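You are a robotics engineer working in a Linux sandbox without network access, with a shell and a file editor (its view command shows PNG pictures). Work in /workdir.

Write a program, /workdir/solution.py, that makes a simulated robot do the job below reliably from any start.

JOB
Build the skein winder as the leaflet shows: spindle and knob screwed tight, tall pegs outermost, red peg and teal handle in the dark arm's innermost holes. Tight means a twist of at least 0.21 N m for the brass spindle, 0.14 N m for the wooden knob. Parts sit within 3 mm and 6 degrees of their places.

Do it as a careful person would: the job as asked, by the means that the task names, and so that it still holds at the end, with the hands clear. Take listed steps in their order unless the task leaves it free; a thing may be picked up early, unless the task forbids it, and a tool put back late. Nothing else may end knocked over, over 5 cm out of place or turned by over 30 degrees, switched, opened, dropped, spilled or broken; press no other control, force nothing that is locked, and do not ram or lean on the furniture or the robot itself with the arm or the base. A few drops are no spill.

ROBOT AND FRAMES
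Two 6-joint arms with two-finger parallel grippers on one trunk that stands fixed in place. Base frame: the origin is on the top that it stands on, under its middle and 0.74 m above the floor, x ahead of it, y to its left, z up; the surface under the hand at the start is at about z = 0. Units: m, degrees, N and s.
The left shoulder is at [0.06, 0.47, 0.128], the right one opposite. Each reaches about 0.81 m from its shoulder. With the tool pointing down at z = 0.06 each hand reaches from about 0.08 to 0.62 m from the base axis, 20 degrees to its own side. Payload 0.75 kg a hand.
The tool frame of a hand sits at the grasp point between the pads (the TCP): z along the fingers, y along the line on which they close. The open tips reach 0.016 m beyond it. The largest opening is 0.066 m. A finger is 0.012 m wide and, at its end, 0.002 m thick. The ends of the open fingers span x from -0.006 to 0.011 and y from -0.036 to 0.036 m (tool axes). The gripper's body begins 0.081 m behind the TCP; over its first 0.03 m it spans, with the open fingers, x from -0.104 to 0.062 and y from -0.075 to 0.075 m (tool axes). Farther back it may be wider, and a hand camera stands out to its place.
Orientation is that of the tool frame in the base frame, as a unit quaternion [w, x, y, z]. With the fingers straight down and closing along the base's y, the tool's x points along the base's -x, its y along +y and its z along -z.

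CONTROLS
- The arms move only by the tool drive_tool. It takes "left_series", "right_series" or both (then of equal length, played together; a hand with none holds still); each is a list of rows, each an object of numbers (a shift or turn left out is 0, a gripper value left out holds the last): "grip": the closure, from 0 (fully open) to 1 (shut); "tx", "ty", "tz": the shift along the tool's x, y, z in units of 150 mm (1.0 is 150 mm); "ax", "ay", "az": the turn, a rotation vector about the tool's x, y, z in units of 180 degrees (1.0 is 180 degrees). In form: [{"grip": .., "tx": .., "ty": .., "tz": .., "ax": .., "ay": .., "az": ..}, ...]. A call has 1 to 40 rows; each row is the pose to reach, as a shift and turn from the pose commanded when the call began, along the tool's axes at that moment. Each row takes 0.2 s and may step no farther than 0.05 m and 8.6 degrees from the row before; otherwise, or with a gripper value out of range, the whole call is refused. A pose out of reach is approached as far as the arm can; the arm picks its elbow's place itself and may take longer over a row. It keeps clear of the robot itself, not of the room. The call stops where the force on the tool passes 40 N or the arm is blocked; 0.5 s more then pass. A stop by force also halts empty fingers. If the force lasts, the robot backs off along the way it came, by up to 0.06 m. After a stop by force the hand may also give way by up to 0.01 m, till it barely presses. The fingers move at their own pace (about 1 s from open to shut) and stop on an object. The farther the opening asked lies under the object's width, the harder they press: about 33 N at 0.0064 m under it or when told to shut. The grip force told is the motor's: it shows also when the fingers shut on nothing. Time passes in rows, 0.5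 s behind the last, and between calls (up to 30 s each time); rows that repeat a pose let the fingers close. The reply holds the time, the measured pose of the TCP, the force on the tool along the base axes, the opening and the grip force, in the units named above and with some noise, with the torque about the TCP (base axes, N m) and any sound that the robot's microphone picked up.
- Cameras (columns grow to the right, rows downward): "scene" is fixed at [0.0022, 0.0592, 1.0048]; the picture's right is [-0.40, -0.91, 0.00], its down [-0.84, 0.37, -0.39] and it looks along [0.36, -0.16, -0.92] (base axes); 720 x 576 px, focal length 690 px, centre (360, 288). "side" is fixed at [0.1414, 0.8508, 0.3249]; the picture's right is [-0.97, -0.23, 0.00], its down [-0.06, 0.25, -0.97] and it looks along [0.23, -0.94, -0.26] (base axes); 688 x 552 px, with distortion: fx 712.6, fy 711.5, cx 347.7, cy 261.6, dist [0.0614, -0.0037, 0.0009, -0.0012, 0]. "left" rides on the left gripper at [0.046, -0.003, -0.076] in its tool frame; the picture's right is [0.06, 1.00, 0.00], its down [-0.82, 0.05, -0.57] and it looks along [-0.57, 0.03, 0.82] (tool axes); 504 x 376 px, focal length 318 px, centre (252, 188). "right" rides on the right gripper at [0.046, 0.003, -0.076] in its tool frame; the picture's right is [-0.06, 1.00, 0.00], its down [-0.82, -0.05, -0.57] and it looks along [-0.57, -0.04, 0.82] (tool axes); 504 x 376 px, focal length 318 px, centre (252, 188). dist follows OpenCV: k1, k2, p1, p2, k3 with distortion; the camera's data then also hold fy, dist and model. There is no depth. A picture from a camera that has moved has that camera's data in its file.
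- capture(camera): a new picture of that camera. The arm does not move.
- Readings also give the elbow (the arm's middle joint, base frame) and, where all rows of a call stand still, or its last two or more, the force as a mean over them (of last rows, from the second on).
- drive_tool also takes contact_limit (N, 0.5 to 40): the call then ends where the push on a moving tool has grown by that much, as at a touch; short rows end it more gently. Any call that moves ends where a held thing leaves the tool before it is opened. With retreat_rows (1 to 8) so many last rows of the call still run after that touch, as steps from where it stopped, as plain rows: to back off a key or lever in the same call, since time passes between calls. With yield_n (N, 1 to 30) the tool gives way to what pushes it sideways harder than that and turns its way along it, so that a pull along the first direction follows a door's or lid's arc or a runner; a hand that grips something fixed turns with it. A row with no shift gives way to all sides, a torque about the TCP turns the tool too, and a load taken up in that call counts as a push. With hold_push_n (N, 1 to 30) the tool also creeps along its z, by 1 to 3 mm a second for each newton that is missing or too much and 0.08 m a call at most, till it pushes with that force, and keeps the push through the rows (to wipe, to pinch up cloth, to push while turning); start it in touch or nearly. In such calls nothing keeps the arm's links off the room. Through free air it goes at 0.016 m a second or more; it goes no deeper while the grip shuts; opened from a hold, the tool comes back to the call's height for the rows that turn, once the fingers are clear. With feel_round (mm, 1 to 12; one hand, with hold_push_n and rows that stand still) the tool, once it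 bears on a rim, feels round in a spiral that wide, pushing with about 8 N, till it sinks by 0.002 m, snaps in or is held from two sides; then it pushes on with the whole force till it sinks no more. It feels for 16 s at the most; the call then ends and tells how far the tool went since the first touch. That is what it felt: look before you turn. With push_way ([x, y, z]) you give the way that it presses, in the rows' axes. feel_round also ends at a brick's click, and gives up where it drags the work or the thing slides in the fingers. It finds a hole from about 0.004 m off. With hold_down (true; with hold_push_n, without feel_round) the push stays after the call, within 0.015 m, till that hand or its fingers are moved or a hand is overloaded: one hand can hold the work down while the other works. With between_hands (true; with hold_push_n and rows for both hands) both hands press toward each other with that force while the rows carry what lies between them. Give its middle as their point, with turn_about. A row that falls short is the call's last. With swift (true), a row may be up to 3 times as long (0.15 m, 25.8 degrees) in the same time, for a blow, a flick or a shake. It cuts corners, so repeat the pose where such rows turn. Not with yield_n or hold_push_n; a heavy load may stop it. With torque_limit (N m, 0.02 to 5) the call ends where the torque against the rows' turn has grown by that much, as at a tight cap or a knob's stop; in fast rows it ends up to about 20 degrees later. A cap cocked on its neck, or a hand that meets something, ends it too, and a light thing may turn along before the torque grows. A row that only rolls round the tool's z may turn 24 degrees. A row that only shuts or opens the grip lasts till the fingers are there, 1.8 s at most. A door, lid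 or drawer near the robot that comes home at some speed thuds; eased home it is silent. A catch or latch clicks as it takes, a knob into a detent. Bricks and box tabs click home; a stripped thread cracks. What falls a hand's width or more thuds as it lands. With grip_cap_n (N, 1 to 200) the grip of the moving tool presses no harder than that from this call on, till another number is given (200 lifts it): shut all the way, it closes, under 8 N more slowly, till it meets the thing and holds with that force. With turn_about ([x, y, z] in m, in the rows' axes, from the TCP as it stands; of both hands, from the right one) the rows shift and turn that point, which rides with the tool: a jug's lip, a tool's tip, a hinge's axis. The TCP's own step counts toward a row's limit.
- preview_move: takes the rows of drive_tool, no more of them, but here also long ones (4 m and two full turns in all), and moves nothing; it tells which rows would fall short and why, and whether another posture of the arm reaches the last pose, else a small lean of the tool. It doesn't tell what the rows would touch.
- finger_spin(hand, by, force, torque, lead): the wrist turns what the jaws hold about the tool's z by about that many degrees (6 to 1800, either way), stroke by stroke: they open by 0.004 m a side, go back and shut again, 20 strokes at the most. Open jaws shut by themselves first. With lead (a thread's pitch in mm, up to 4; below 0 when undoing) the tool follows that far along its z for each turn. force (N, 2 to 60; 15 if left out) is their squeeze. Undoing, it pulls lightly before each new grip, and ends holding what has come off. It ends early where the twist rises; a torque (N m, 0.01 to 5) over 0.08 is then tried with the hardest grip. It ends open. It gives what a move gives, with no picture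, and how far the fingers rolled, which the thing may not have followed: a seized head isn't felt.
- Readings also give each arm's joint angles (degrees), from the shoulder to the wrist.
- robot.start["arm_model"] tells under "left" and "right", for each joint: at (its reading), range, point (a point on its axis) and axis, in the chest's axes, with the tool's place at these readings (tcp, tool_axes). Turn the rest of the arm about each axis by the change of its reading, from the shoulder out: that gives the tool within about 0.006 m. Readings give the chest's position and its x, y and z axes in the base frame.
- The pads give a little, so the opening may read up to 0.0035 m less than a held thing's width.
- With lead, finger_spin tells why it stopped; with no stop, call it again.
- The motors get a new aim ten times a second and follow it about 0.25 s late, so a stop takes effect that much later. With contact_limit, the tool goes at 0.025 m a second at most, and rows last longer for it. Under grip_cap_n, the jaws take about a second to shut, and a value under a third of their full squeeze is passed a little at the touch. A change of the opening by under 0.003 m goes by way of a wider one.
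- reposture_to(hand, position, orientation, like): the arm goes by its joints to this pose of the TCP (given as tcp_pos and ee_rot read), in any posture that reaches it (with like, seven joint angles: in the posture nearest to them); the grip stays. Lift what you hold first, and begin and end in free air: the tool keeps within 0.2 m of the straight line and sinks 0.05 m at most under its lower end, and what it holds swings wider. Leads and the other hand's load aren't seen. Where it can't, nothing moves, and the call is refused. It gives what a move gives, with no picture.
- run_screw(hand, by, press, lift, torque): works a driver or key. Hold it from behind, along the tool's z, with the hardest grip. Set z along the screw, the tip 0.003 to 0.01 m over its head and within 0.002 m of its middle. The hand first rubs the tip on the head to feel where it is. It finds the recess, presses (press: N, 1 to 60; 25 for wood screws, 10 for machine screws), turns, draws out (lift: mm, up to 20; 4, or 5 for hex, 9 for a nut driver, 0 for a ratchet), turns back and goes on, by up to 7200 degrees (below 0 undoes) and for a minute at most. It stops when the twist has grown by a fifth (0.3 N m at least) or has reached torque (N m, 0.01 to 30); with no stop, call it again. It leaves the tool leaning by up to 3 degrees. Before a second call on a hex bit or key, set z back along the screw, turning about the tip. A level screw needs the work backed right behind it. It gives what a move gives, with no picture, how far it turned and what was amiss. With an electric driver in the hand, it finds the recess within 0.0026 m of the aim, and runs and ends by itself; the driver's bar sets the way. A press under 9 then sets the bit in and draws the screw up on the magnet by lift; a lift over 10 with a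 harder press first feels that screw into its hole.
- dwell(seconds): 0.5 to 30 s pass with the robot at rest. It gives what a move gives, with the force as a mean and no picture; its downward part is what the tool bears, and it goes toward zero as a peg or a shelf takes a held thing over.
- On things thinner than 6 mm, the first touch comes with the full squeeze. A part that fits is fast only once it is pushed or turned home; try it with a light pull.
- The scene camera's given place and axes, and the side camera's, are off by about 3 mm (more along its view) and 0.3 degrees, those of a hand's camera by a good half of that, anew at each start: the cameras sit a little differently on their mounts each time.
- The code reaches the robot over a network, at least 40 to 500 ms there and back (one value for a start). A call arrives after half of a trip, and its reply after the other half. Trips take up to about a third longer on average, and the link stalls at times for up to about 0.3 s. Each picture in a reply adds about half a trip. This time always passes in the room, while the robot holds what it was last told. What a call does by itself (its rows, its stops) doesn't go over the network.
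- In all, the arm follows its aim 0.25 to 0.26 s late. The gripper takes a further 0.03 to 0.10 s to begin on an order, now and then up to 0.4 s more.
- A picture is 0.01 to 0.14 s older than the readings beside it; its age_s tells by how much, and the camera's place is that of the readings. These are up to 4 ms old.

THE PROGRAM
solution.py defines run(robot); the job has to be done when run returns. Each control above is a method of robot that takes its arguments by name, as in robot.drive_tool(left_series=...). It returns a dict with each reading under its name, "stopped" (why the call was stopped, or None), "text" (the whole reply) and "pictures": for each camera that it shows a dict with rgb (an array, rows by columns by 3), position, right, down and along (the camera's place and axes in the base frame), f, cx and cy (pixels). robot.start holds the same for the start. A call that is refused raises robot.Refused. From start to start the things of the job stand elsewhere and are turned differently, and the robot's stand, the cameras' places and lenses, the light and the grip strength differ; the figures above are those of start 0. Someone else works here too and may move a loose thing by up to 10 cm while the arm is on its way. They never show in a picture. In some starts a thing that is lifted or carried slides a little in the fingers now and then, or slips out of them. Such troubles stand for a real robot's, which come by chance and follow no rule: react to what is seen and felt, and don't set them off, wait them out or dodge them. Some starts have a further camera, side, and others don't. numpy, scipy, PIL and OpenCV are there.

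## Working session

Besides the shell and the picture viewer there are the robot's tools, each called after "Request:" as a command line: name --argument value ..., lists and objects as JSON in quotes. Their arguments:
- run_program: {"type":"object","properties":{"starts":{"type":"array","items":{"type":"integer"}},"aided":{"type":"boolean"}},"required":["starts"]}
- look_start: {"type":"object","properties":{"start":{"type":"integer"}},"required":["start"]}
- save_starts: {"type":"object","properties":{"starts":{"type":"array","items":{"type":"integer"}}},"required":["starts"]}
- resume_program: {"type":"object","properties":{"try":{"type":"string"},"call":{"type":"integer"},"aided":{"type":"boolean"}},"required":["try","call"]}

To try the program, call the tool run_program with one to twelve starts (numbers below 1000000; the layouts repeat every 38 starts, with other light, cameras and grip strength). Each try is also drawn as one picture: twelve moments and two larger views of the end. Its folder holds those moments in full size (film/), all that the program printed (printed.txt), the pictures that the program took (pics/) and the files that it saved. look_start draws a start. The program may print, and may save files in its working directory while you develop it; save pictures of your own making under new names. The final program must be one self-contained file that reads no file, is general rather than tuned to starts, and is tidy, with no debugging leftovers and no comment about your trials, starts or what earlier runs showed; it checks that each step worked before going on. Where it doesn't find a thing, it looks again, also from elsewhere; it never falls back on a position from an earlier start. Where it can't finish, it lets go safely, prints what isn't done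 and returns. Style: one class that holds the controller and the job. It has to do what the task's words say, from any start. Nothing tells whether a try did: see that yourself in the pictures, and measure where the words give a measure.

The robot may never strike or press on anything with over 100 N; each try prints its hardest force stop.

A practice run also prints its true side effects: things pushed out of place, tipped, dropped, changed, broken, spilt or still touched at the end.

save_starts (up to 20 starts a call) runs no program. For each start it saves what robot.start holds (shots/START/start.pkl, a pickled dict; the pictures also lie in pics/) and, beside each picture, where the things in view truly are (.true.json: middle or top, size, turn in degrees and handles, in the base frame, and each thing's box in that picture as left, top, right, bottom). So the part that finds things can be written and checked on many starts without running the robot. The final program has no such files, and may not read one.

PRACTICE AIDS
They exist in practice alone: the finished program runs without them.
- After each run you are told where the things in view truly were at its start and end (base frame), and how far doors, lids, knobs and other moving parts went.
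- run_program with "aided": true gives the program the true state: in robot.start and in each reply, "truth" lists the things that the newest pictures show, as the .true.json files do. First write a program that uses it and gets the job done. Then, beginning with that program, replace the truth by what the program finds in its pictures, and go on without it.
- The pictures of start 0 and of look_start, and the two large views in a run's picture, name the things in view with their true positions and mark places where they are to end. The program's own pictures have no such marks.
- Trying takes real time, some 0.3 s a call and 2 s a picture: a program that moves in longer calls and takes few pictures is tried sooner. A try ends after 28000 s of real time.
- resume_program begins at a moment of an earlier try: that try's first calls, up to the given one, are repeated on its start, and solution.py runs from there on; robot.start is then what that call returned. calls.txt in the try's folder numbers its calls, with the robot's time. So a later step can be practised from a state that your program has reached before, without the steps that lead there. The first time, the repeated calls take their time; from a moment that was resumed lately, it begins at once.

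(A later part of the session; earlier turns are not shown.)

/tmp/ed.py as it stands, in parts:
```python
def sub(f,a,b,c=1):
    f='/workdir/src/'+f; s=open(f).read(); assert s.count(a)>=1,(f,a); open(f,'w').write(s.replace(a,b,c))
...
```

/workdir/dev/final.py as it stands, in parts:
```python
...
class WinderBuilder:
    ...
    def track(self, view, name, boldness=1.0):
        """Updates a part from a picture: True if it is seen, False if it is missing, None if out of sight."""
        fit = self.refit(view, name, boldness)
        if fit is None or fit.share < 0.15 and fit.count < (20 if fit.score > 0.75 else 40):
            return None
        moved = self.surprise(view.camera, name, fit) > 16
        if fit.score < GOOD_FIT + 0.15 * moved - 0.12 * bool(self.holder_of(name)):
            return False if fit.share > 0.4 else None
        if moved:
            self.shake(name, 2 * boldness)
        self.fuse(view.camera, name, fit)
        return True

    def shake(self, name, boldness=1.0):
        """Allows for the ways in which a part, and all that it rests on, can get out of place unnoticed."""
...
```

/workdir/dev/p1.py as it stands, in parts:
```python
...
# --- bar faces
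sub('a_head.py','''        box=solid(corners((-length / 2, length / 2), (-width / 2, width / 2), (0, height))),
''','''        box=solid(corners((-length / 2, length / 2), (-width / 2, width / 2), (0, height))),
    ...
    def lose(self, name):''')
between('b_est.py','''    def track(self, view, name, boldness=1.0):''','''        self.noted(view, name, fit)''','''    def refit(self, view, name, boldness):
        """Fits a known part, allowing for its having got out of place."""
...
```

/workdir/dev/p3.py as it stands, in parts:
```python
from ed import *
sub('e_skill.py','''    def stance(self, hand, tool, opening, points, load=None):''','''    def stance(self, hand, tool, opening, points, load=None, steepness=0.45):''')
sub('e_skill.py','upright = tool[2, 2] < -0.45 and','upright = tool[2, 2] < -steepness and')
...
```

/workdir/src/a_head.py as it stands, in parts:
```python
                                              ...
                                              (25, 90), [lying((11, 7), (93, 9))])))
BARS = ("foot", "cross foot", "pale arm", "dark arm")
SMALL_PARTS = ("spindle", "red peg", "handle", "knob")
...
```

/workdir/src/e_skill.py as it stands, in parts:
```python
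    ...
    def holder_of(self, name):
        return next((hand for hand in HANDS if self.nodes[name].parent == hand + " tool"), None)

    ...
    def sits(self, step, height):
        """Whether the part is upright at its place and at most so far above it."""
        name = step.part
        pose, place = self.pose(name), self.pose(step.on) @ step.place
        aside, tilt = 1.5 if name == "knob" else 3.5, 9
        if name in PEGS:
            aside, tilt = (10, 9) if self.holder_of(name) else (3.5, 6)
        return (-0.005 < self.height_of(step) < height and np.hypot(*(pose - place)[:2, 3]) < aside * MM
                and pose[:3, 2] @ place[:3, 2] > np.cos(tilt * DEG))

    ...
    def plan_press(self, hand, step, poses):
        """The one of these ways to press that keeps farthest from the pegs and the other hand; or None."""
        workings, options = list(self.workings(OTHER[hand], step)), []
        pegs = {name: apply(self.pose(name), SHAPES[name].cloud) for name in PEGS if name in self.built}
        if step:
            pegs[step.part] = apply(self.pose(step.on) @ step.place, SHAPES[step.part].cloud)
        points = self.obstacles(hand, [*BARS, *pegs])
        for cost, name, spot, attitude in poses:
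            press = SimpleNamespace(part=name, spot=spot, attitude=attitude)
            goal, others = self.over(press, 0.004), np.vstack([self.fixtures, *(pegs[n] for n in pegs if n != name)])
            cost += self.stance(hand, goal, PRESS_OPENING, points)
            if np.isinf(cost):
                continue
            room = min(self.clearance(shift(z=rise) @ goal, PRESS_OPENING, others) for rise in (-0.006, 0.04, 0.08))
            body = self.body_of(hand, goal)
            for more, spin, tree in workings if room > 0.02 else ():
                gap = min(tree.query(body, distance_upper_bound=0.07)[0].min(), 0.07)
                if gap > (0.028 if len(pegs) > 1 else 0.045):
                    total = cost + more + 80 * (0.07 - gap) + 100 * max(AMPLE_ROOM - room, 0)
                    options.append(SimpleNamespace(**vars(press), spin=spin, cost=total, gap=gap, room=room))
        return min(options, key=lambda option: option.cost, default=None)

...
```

```bash
cd /workdir; cat src/f_job.py; cat dev/ed.py; cat dev/tidy.py
```

```text
    # ------------------------------------------------------------ the job

    def start_job(self):
        self.steps, self.built, self.clutter = leaflet_steps(), [], np.zeros((0, 3))
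        self.tries, self.mirages = Counter(), {name: [] for name in SHAPES}
        self.last_seen, self.elusive = {}, set()
        self.fixtures = np.vstack([column(0, 0, 0.025, 0.5), column(0, 0, 0.045, 0.05)]
                                  + [column(*SHOULDER[hand][:2], *size) for hand in HANDS
                                     for size in ((0.06, 0.16), (0.119, 0.085))])

    def report(self, news):
        print(f"{self.reply['t']:.0f} s: {news}")

    def survey(self, *needed):
        """Looks over the table and the winder, and searches for those of the needed things that do not show."""
        self.park_both()
        if self.calm():
            self.park_both()
        for name in PEGS:
            if name in self.built:
                self.loosen(name, self.pose(name), spread((0, 0, 0.5), (4, 4, 0)))
        view = self.look("scene")
        if self.built:
            self.find_winder(view)
        for name, seen in view.seen.items():
            if seen is False and self.nodes[name].parent is None and name not in self.built:
                self.find(view, name)
        for step in self.steps:
            if step.on in self.built:
                self.inspect(step, view.seen.get(step.part))
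        self.find_all(view)
        self.map_clutter(view)
        for name in needed:
            self.search_for(name)
        self.park_both()

    def search_for(self, name):
        """Makes sure where a thing is.  The hands' cameras search the table for it, first where it was last."""
        spots = [(self.last_seen[name] * [1, 1, 0], swivel) for swivel in (60, -60) if name in self.last_seen]
        spots += [(np.array([x, side * y, 0]), 0) for side in (1, -1) for x, y in SEARCH_SPOTS]
        while not (self.known(name) and self.examine(name)):
            if not spots:
                self.elusive.add(name)
                raise Setback(f"the {name} is nowhere to be seen")
            point, swivel = spots.pop(0)
            self.find_all(self.look_at(point, 0.28, swivel * DEG) or self.look("scene"))

    def inspect(self, step, seen):
        """Takes a close look at a part of which it is not sure whether it sits in its place on the winder."""
        name, node = step.part, self.nodes[step.part]
        off = inv(self.pose(step.on) @ step.place) @ self.pose(name)
        if name in self.built:
            sure = name not in PEGS or seen and off[2, 2] > np.cos(4 * DEG)
        else:
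            sure = node.parent != step.on and not node.lost
        if sure or np.linalg.norm(off[:3, 3]) > 0.03:
            return
        lost, node.lost = node.lost, False
        if lost or name in PEGS:
            self.add(name, step.on, shift(z=0.001) @ step.place @ step.spin, spread((0.5, 0.5, 3), (4, 4, 0.5)))
        looks = []
        for swivel in self.random.uniform(-90, 0) * DEG + np.array([0, np.pi / 2]):
            view = self.look_at(self.middle_of(name), 0.16, swivel, 30 * DEG)
            looks.append(view and (view.seen.get(name) or self.track(view, name, 2)))
        node.lost = not any(looks) and (lost or False in looks)
        self.step_note("inspected %s %s" % (name, looks), "left", step)
        if name in self.built and (node.lost or not self.sits(step, step.play)):
            self.built.remove(name)
            self.report(f"the {name} has come out")

    def calibrate(self):
        """Looks at the parts in several postures, which reveals the errors of the arms and their cameras."""
        for hand, names in (("left", ("pale arm", "cross foot", "foot", "cross foot", "pale arm")),
                            ("right", ("board", "foot", "board", "foot", "board"))):
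            views = ((0.3, 0, 10), (0.22, 80, 0), (0.2, 0, 35), (0.2, -80, 15), (0.17, 0, 0))
            for name, (distance, swivel, lean) in zip(names, views):
                self.view_from(hand, self.pose(name)[:3, 3], distance, swivel * DEG, lean * DEG)
            self.park(hand)

    def crowding(self, sites, yaw, boxes, clouds):
        """How much level boxes (half lengths) at each of the sites would crowd the things that these clouds show."""
        total = 0
        for name, cloud in clouds.items():
            cloud = cloud[cloud[:, 2] < 0.16]
            cloud = cloud[np.unique(np.round(cloud[:, :2] / 0.008) @ [1, 1000], return_index=True)[1]]
            local = np.abs((cloud[:, :2] - sites[:, None]) @ turn("z", yaw)[:2, :2])
            room = np.min([np.linalg.norm(np.maximum(local - box, 0), axis=2).min(1) for box in boxes], 0)
            moving = 0.02 if name in BARS else 0.05 if name == "spindle" else 0.3
            total += np.maximum(0.03 - room, 0) ** 2 / 0.03 + moving * (room < 0.006)
        return total

    def clouds(self, names):
        clouds = {name: apply(self.pose(name), SHAPES[name].cloud) for name in names if self.known(name)}
        return {**clouds, "room": np.vstack([self.fixtures, self.clutter])}

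    def arm_crowding(self, sites, yaw):
        """How ill a heading suits the winder's arms, which turn some way along with the knob.

        They are to keep clear of things, and to end with no hole at the far side from the right shoulder."""
        clouds, boxes = self.clouds(("leaflet", *TALL_PEGS)), [(0.16, 0.025), (0.025, 0.16)]
        return (sum(self.crowding(sites, yaw - drag, boxes, clouds) for drag in (0, 25 * DEG)) / 2
                + 0.002 * abs(np.sin(2 * (yaw - ARM_HEADING))))

    def choose_site(self):
        """Where to build: clear of other things and within easy reach of both arms."""
        sites = grid((0.17, -0.14), (0.42, 0.14), 0.01)
        left, right = (np.linalg.norm(sites - SHOULDER[hand][:2], axis=1) for hand in HANDS)
        strain = 0.05 * np.maximum(right - 0.47, 0) + 0.1 * np.maximum(left - 0.55, 0)
        strain += 13 * np.maximum(0.25 - np.linalg.norm(sites, axis=1), 0) ** 2
        sites, strain = (values[(right < 0.54) & (left < 0.62)] for values in (sites, strain))
        yaws, feet = np.arange(0, 180, 10) * DEG, [(0.11, 0.018), (0.018, 0.11)]
        strain += np.min([self.arm_crowding(sites, yaw) for yaw in yaws[:9]], 0)
        strain += sum(0.002 * (np.linalg.norm(sites - self.pose(name)[:2, 3], axis=1) < ARM_SWEEP)
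                      for name in SMALL_PARTS[1:])
        others = self.clouds(SHAPES.keys() - {"foot", "cross foot", *SMALL_PARTS[1:]})
        fingers = corners((-45, -25, 25, 45), (-30, 30), (0,))
        second = {"cross foot": apply(self.pose("cross foot"), np.vstack([SHAPES["cross foot"].cloud, fingers]))}
        costs = np.array([strain + self.crowding(sites, yaw, feet, others) + self.crowding(sites, yaw, feet[:1], second)
                          for yaw in yaws])
        yaw, site = np.unravel_index(costs.argmin(), costs.shape)
        return shift(*sites[site]) @ turn("z", yaws[yaw])

    def choose_heading(self):
        """The pose of the pale arm on the spindle."""
        spindle = self.pose("spindle")
        yaw = min(ARM_HEADING + np.arange(-90, 90, 10) * DEG,
                  key=lambda yaw: self.arm_crowding(spindle[None, :2, 3], yaw)[0] + 0.0005 * abs(yaw - ARM_HEADING))
        return shift(z=0.041) @ turn("z", yaw - heading(spindle[:3, 0]))

    def share_out_holes(self):
        """Gives the pegs their holes: first those that lie where the steadying left hand will have to be."""
        for names in (TALL_PEGS, ("red peg", "handle")):
            steps = [step for step in self.steps if step.part in names]
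            holes = sorted(((step.on, step.place) for step in steps), key=lambda hole: np.linalg.norm(
                (self.pose(hole[0]) @ hole[1])[:3, 3] - SHOULDER["left"]))
            for step, hole in zip(steps, holes):
                step.on, step.place = hole

    def nearest_hands(self, point):
        """Both hands: a free one before one with a load, else the nearer first."""
        return sorted(HANDS, key=lambda hand: (bool(self.arms[hand].holds), np.linalg.norm(point - SHOULDER[hand])))

    def look_at(self, point, distance, swivel=0.0, lean=15 * DEG):
        """A picture of a point from the nearer hand that is free to take it, or None."""
        for hand in self.nearest_hands(point):
            self.park(OTHER[hand])
            if view := self.view_from(hand, point, distance, swivel, lean):
                return view
        return None

    def examine(self, name):
        """Takes close looks at a loose part till they agree on how it rests; tells whether it is there."""
        large = SHAPES[name].profile is None
        if large and not self.may_have_rolled(name) or self.nodes[name].parent is not None:
            return True
        misses = 0
        for swivel in np.array([0, 70, -70]) * DEG:
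            view = self.look_at(self.middle_of(name), 0.25 if large else 0.16, swivel)
            if view is None:
                break
            was = self.pose(name)
            found = self.find(view, name)
            moved = inv(was) @ self.pose(name)
            self.step_note("examined %s %s %s" % (name, view.seen.get(name), found), "left", None)
            if found and view.seen.get(name) and np.linalg.norm(moved[:3, 3]) < 0.005 and moved[2, 2] > 0.95:
                break
            misses += not found and not view.seen.get(name)
            if misses == 2:
                self.lose(name)
                return False
        self.last_seen[name] = self.middle_of(name)
        return True

    def free_spots(self, points, origin):
        """Spots on the table, well apart from each other: first those that have room and are near the origin."""
        spots, chosen = grid((0.12, -0.44), (0.52, 0.4), 0.02), []
        room = np.minimum(cKDTree(points[:, :2]).query(spots)[0], 0.07)
        for spot in spots[np.argsort(0.1 * np.linalg.norm(spots - origin, axis=1) - room)]:
            if len(chosen) < 14 and all(np.linalg.norm(spot - other) > 0.07 for other in chosen):
                chosen.append(spot)
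        return chosen

    def resting_step(self, step):
        """A move to a free spot from which the part is easier to put in, or nearer the right way up; or None."""
        name, node, shape = step.part, self.nodes[step.part], SHAPES[step.part]
        if not self.holder_of(name) and np.isinf(self.plan_pick(fitting(name, None, self.pose(name))).cost):
            return None
        points, site = self.things([name]), (self.pose("foot") if self.built else self.steps[0].place)[:2, 3]
        if name != "foot":
            points = np.vstack([points, *(column(*site, radius, 0.01) for radius in np.arange(0.015, 0.17, 0.03))])
        spots = self.free_spots(points, (site + self.pose(name)[:2, 3]) / 2)

        def effort(move):
            apart = distance_to(shape.box, apply(inv(move.place), points * [1, 1, 0] + [0, 0, 0.01]))
            cost = self.plan_pick(move).cost + 100 * max(0.03 - apart, 0) if apart > 0.005 else np.inf
            kept = node.parent, node.local
            if np.isfinite(cost):
                node.parent, node.local = None, move.place
                onward = step if move.place[2, 2] > 0.9 else fitting(name, None, shift(*move.place[:2, 3]))
                cost += min(self.plan_pick(onward).cost, 40)
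                node.parent, node.local = kept
            return cost

        for rest in shape.rests[:1] + shape.rests[1:][-1:]:
            options = []
            for count, spot in enumerate(spots):
                if count < 5 or min(cost for cost, _ in options) > 20:
                    for yaw in np.arange(0, 360, 45 if name in BARS or rest[2, 2] < 0.9 else 360) * DEG:
                        move = fitting(name, None, shift(*spot) @ turn("z", yaw) @ rest)
                        options.append((effort(move), move))
            cost, move = min(options, key=lambda option: option[0])
            if np.isfinite(cost):
                return move
        return None

    def take(self, step, plan):
        """Picks the part up as planned, unless it is in the hand already, and puts it where the step has it."""
        if np.isinf(plan.cost):
            raise Setback(f"the {step.part} cannot be picked up")
        self.plan_note(step.part, plan, any(step is s for s in self.steps))
        if plan.grasp is not None:
            stuck = step.on and step.part in PEGS and self.nodes[step.part].parent == step.on
            self.grip(step.part, plan)
            if stuck and self.height_of(step) < step.gate:
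                self.align(plan.hand, step)
            self.lift(plan.hand, max(0.035, step.gate + 0.01))
            self.look(plan.hand)
        if step.on:
            self.find_winder(self.look("scene"))
            if step.part in PEGS:
                self.steady(OTHER[plan.hand], step)
        self.carry(plan.hand, step)
        self.seat(plan.hand, step)

    def set_aside(self, step):
        """Puts the part down at a free spot; tells whether there was a way to."""
        move = self.resting_step(step)
        if move:
            plan = self.plan_pick(move)
            self.take(move, plan)
            self.release(plan.hand, move)
        return bool(move)

    def make_room(self, step):
        """Sets aside the loose parts that lie where this bar is to go, or where the winder's arms will sweep."""
        place = inv(self.target(step))
        for other in self.steps[len(self.built) + 1:]:
            name = other.part
            if self.known(name) and self.nodes[name].parent is None and not self.holder_of(step.part):
                pose = place @ self.pose(name)
                blocks = distance_to(SHAPES[step.part].box, apply(pose, SHAPES[name].cloud)) < 0.004
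                if blocks or name in (*PEGS, "knob") and np.hypot(*pose[:2, 3]) < ARM_SWEEP:
                    self.search_for(name)
                    if not self.set_aside(other) and blocks:
                        raise Setback(f"the {name} is in the way")

    def prepare(self, step):
        """A plan for picking the part up; one that lies badly for that is first set down anew."""
        name = step.part
        for _ in range(3):
            if not self.examine(name):
                raise Setback(f"the {name} is not where it was")
            if name in BARS and self.wrong_way_up(name):
                self.turn_over(name)
                self.set_aside(step)
            plan = self.plan_pick(step)
            loose_peg = name in PEGS and self.nodes[name].parent is None
            awkward = np.isinf(plan.cost) or loose_peg and plan.grasp[2, 2] > -np.cos(30 * DEG)
            if not awkward or not self.set_aside(step):
                return plan
        return self.plan_pick(step)

    def plan_note(self, *a):
        pass

    def screw_in(self, step):
        """Sets the part into its thread, unless it is there already, and screws it tight from above."""
        name = step.part
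        if self.nodes[name].parent != step.on:
            plan = self.prepare(step)
            self.take(step, plan)
            if self.tool(plan.hand)[2, 2] > -0.99:
                self.release(plan.hand, step)
        if not self.holder_of(name):
            plan = self.plan_pick(step)
            if np.isinf(plan.cost):
                raise Setback(f"the {name} cannot be gripped from above")
            self.grip(name, plan)
        hand = self.holder_of(name)
        tight = self.screw_home(hand, step)
        self.release(hand, step)
        if not tight or self.height_of(step) > 0.003:
            raise Setback(f"the {name} is not screwed home")

    def install(self, step):
        name = step.part
        there = step.on and self.nodes[name].parent == step.on
        if name in ("foot", "pale arm") and not there:
            step.place = self.choose_site() if name == "foot" else self.choose_heading()
        if name in BARS:
            self.make_room(step)
        if name in PEGS and there and not self.sits(step, step.play) and self.height_of(step) < step.gate:
            self.right_peg(name)
            self.inspect(step, None)
        if name in TIGHT:
            self.screw_in(step)
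        elif not self.known(name):
            raise Setback(f"the {name} is not where it was")
        elif not (there and self.sits(step, step.play)):
            plan = self.prepare(step)
            self.take(step, plan)
            self.release(plan.hand, step)
        if step.on:
            self.add(name, step.on, step.place @ step.spin, spread(0.3, 2 if name in PEGS else 0.3))
        if name not in self.built:
            self.built.append(name)
            self.report(f"the {name} is in place")
        if name == "knob":
            self.share_out_holes()
        if self.calm():
            raise Setback("the winder was rocking")

    def back_off(self):
        """Gets both hands clear of the work, wherever they were stopped."""
        for hand, arm in self.arms.items():
            if not arm.steadies:
                if not arm.holds and arm.opening < 0.04:
                    self.set_fingers(hand, arm.opening + 0.02)
                if self.lowest(hand, self.tool(hand)) < 0.12:
                    self.lift(hand, 0.04)
        self.calm()

    def put_down(self, but=None):
        for step in self.steps:
            if step is not but and self.known(step.part) and self.holder_of(step.part):
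                self.set_aside(step)

    def persist(self, action, step=None):
        """Does something.  After a setback it looks where things are now and tries again, soon with another grip."""
        for attempt in range(8):
            try:
                if attempt:
                    self.back_off()
                if attempt and step:
                    self.survey(step.part)
                    self.put_down(but=None if attempt in (2, 4, 6)[step.part in TALL_PEGS:] else step)
                return action()
            except (Setback, self.robot.Refused) as setback:
                self.step_note(f"SETBACK {setback}", "left", None)
                self.report(f"setback, as {setback}")
                trouble = setback
                if self.reply["t"] > PATIENCE:
                    break
        raise trouble

    def build(self):
        self.persist(lambda: self.survey(*BARS, "board"))
        self.persist(self.calibrate)
        self.persist(lambda: self.survey(*SMALL_PARTS))
        for _ in range(6):
            while step := next((step for step in self.steps if step.part not in self.built), None):
                self.persist(lambda: self.install(step), step)
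            self.persist(self.survey)
            if not self.persist(self.calm) and len(self.built) == len(self.steps):
                return
        raise Setback("pegs keep coming out")

    def lower_loads(self):
        """The last resort for a part that cannot be set aside: it is let down where it is."""
        for hand, arm in self.arms.items():
            for _ in range(80):
                if not arm.holds or arm.push > TOUCH:
                    break
                self.dip(hand, 0.004)
            if arm.holds:
                self.let_go(hand, fitting(arm.holds, None, None))

    def run(self):
        try:
            self.build()
        except (Setback, self.robot.Refused) as trouble:
            missing = [step.part for step in self.steps if step.part not in self.built]
            self.report(f"gave up, as {trouble}; not in place: {', '.join(missing) or 'nothing, but unchecked'}")
            for action in (self.back_off, self.put_down, self.lower_loads, self.back_off,
                           lambda: self.park("left"), lambda: self.park("right")):
                with contextlib.suppress(Setback, self.robot.Refused):
                    action()
        else:
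            self.report("the skein winder is built")


def run(robot):
    WinderBuilder(robot).run()
def sub(f,a,b,c=1):
    f='/workdir/src/'+f; s=open(f).read(); assert s.count(a)>=1,(f,a); open(f,'w').write(s.replace(a,b,c))
def between(f,a,b,new):
    f='/workdir/src/'+f; s=open(f).read(); i=s.index(a); j=s.index(b,i) if b else len(s); open(f,'w').write(s[:i]+new+s[j:])
import re,subprocess
subprocess.run(['python3','/workdir/dev/mk.py'])
s=open('/workdir/dev/sol.py').read()
def rep(a,b):
    global s; assert s.count(a)==1,(a,s.count(a)); s=s.replace(a,b)
s=re.sub(r'    def (noted|step_note|plan_note)\(.*\n        pass\n\n','',s)
s=re.sub(r'^ *(if best\[2\].*?: )?self\.(noted|step_note|plan_note)\(.*\n','',s,flags=re.M)
s=re.sub(r'^ *lags\.append.*\n','',s,flags=re.M)
rep('felt, lags = [0], []','felt = [0]')
rep(', cost=total, gap=gap, room=room)',', cost=total)')
rep('best = cost, legs, across','best = cost, legs')
open('/workdir/dev/final.py','w').write(s)
compile(s,'final','exec')
for i,l in enumerate(s.split('\n'),1):
    if len(l)>120: print('LONG',i,len(l),l.strip()[:60])
print(len(s.split('\n')),'lines')
```

```bash
cd /workdir/dev; python3 - <<'E'
from ed import *
sub('b_est.py','''        if moved:
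            self.shake(name, 2 * boldness)
''','''        if moved and view.camera != "scene" and name in FEET and "pale arm" in self.built:
            return None
        if moved:
            self.shake(name, 2 * boldness)
''')
sub('a_head.py','''BARS = ("foot", "cross foot", "pale arm", "dark arm")''','''FEET = ("foot", "cross foot")
BARS = (*FEET, "pale arm", "dark arm")''')
sub('f_job.py','''SHAPES.keys() - {"foot", "cross foot", *SMALL_PARTS[1:]}''','''SHAPES.keys() - {*FEET, *SMALL_PARTS[1:]}''')
sub('e_skill.py','''        aside, tilt = 1.5 if name == "knob" else 3.5, 9
''','''        aside, tilt = 1.5 if name == "knob" else 7 if name in BARS and self.holder_of(name) else 3.5, 9
''')
sub('e_skill.py','(0.028 if len(pegs) > 1 else 0.045)','(0.028 if len(pegs) > 1 else 0.036)')
E
cp -r ../src src_bak9; python3 tidy.py; cp final.py ../solution.py; python3 -c "
import importlib.util,sys
s=importlib.util.spec_from_file_location('s','/workdir/solution.py');m=importlib.util.module_from_spec(s);s.loader.exec_module(m);print('ok')"; grep -n "open(\|pickle\|truth\|note" ../solution.py; python3 -m pyflakes ../solution.py 2>&1 | head
```

```text
2202 lines
ok
python3.13: No module named pyflakes
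```

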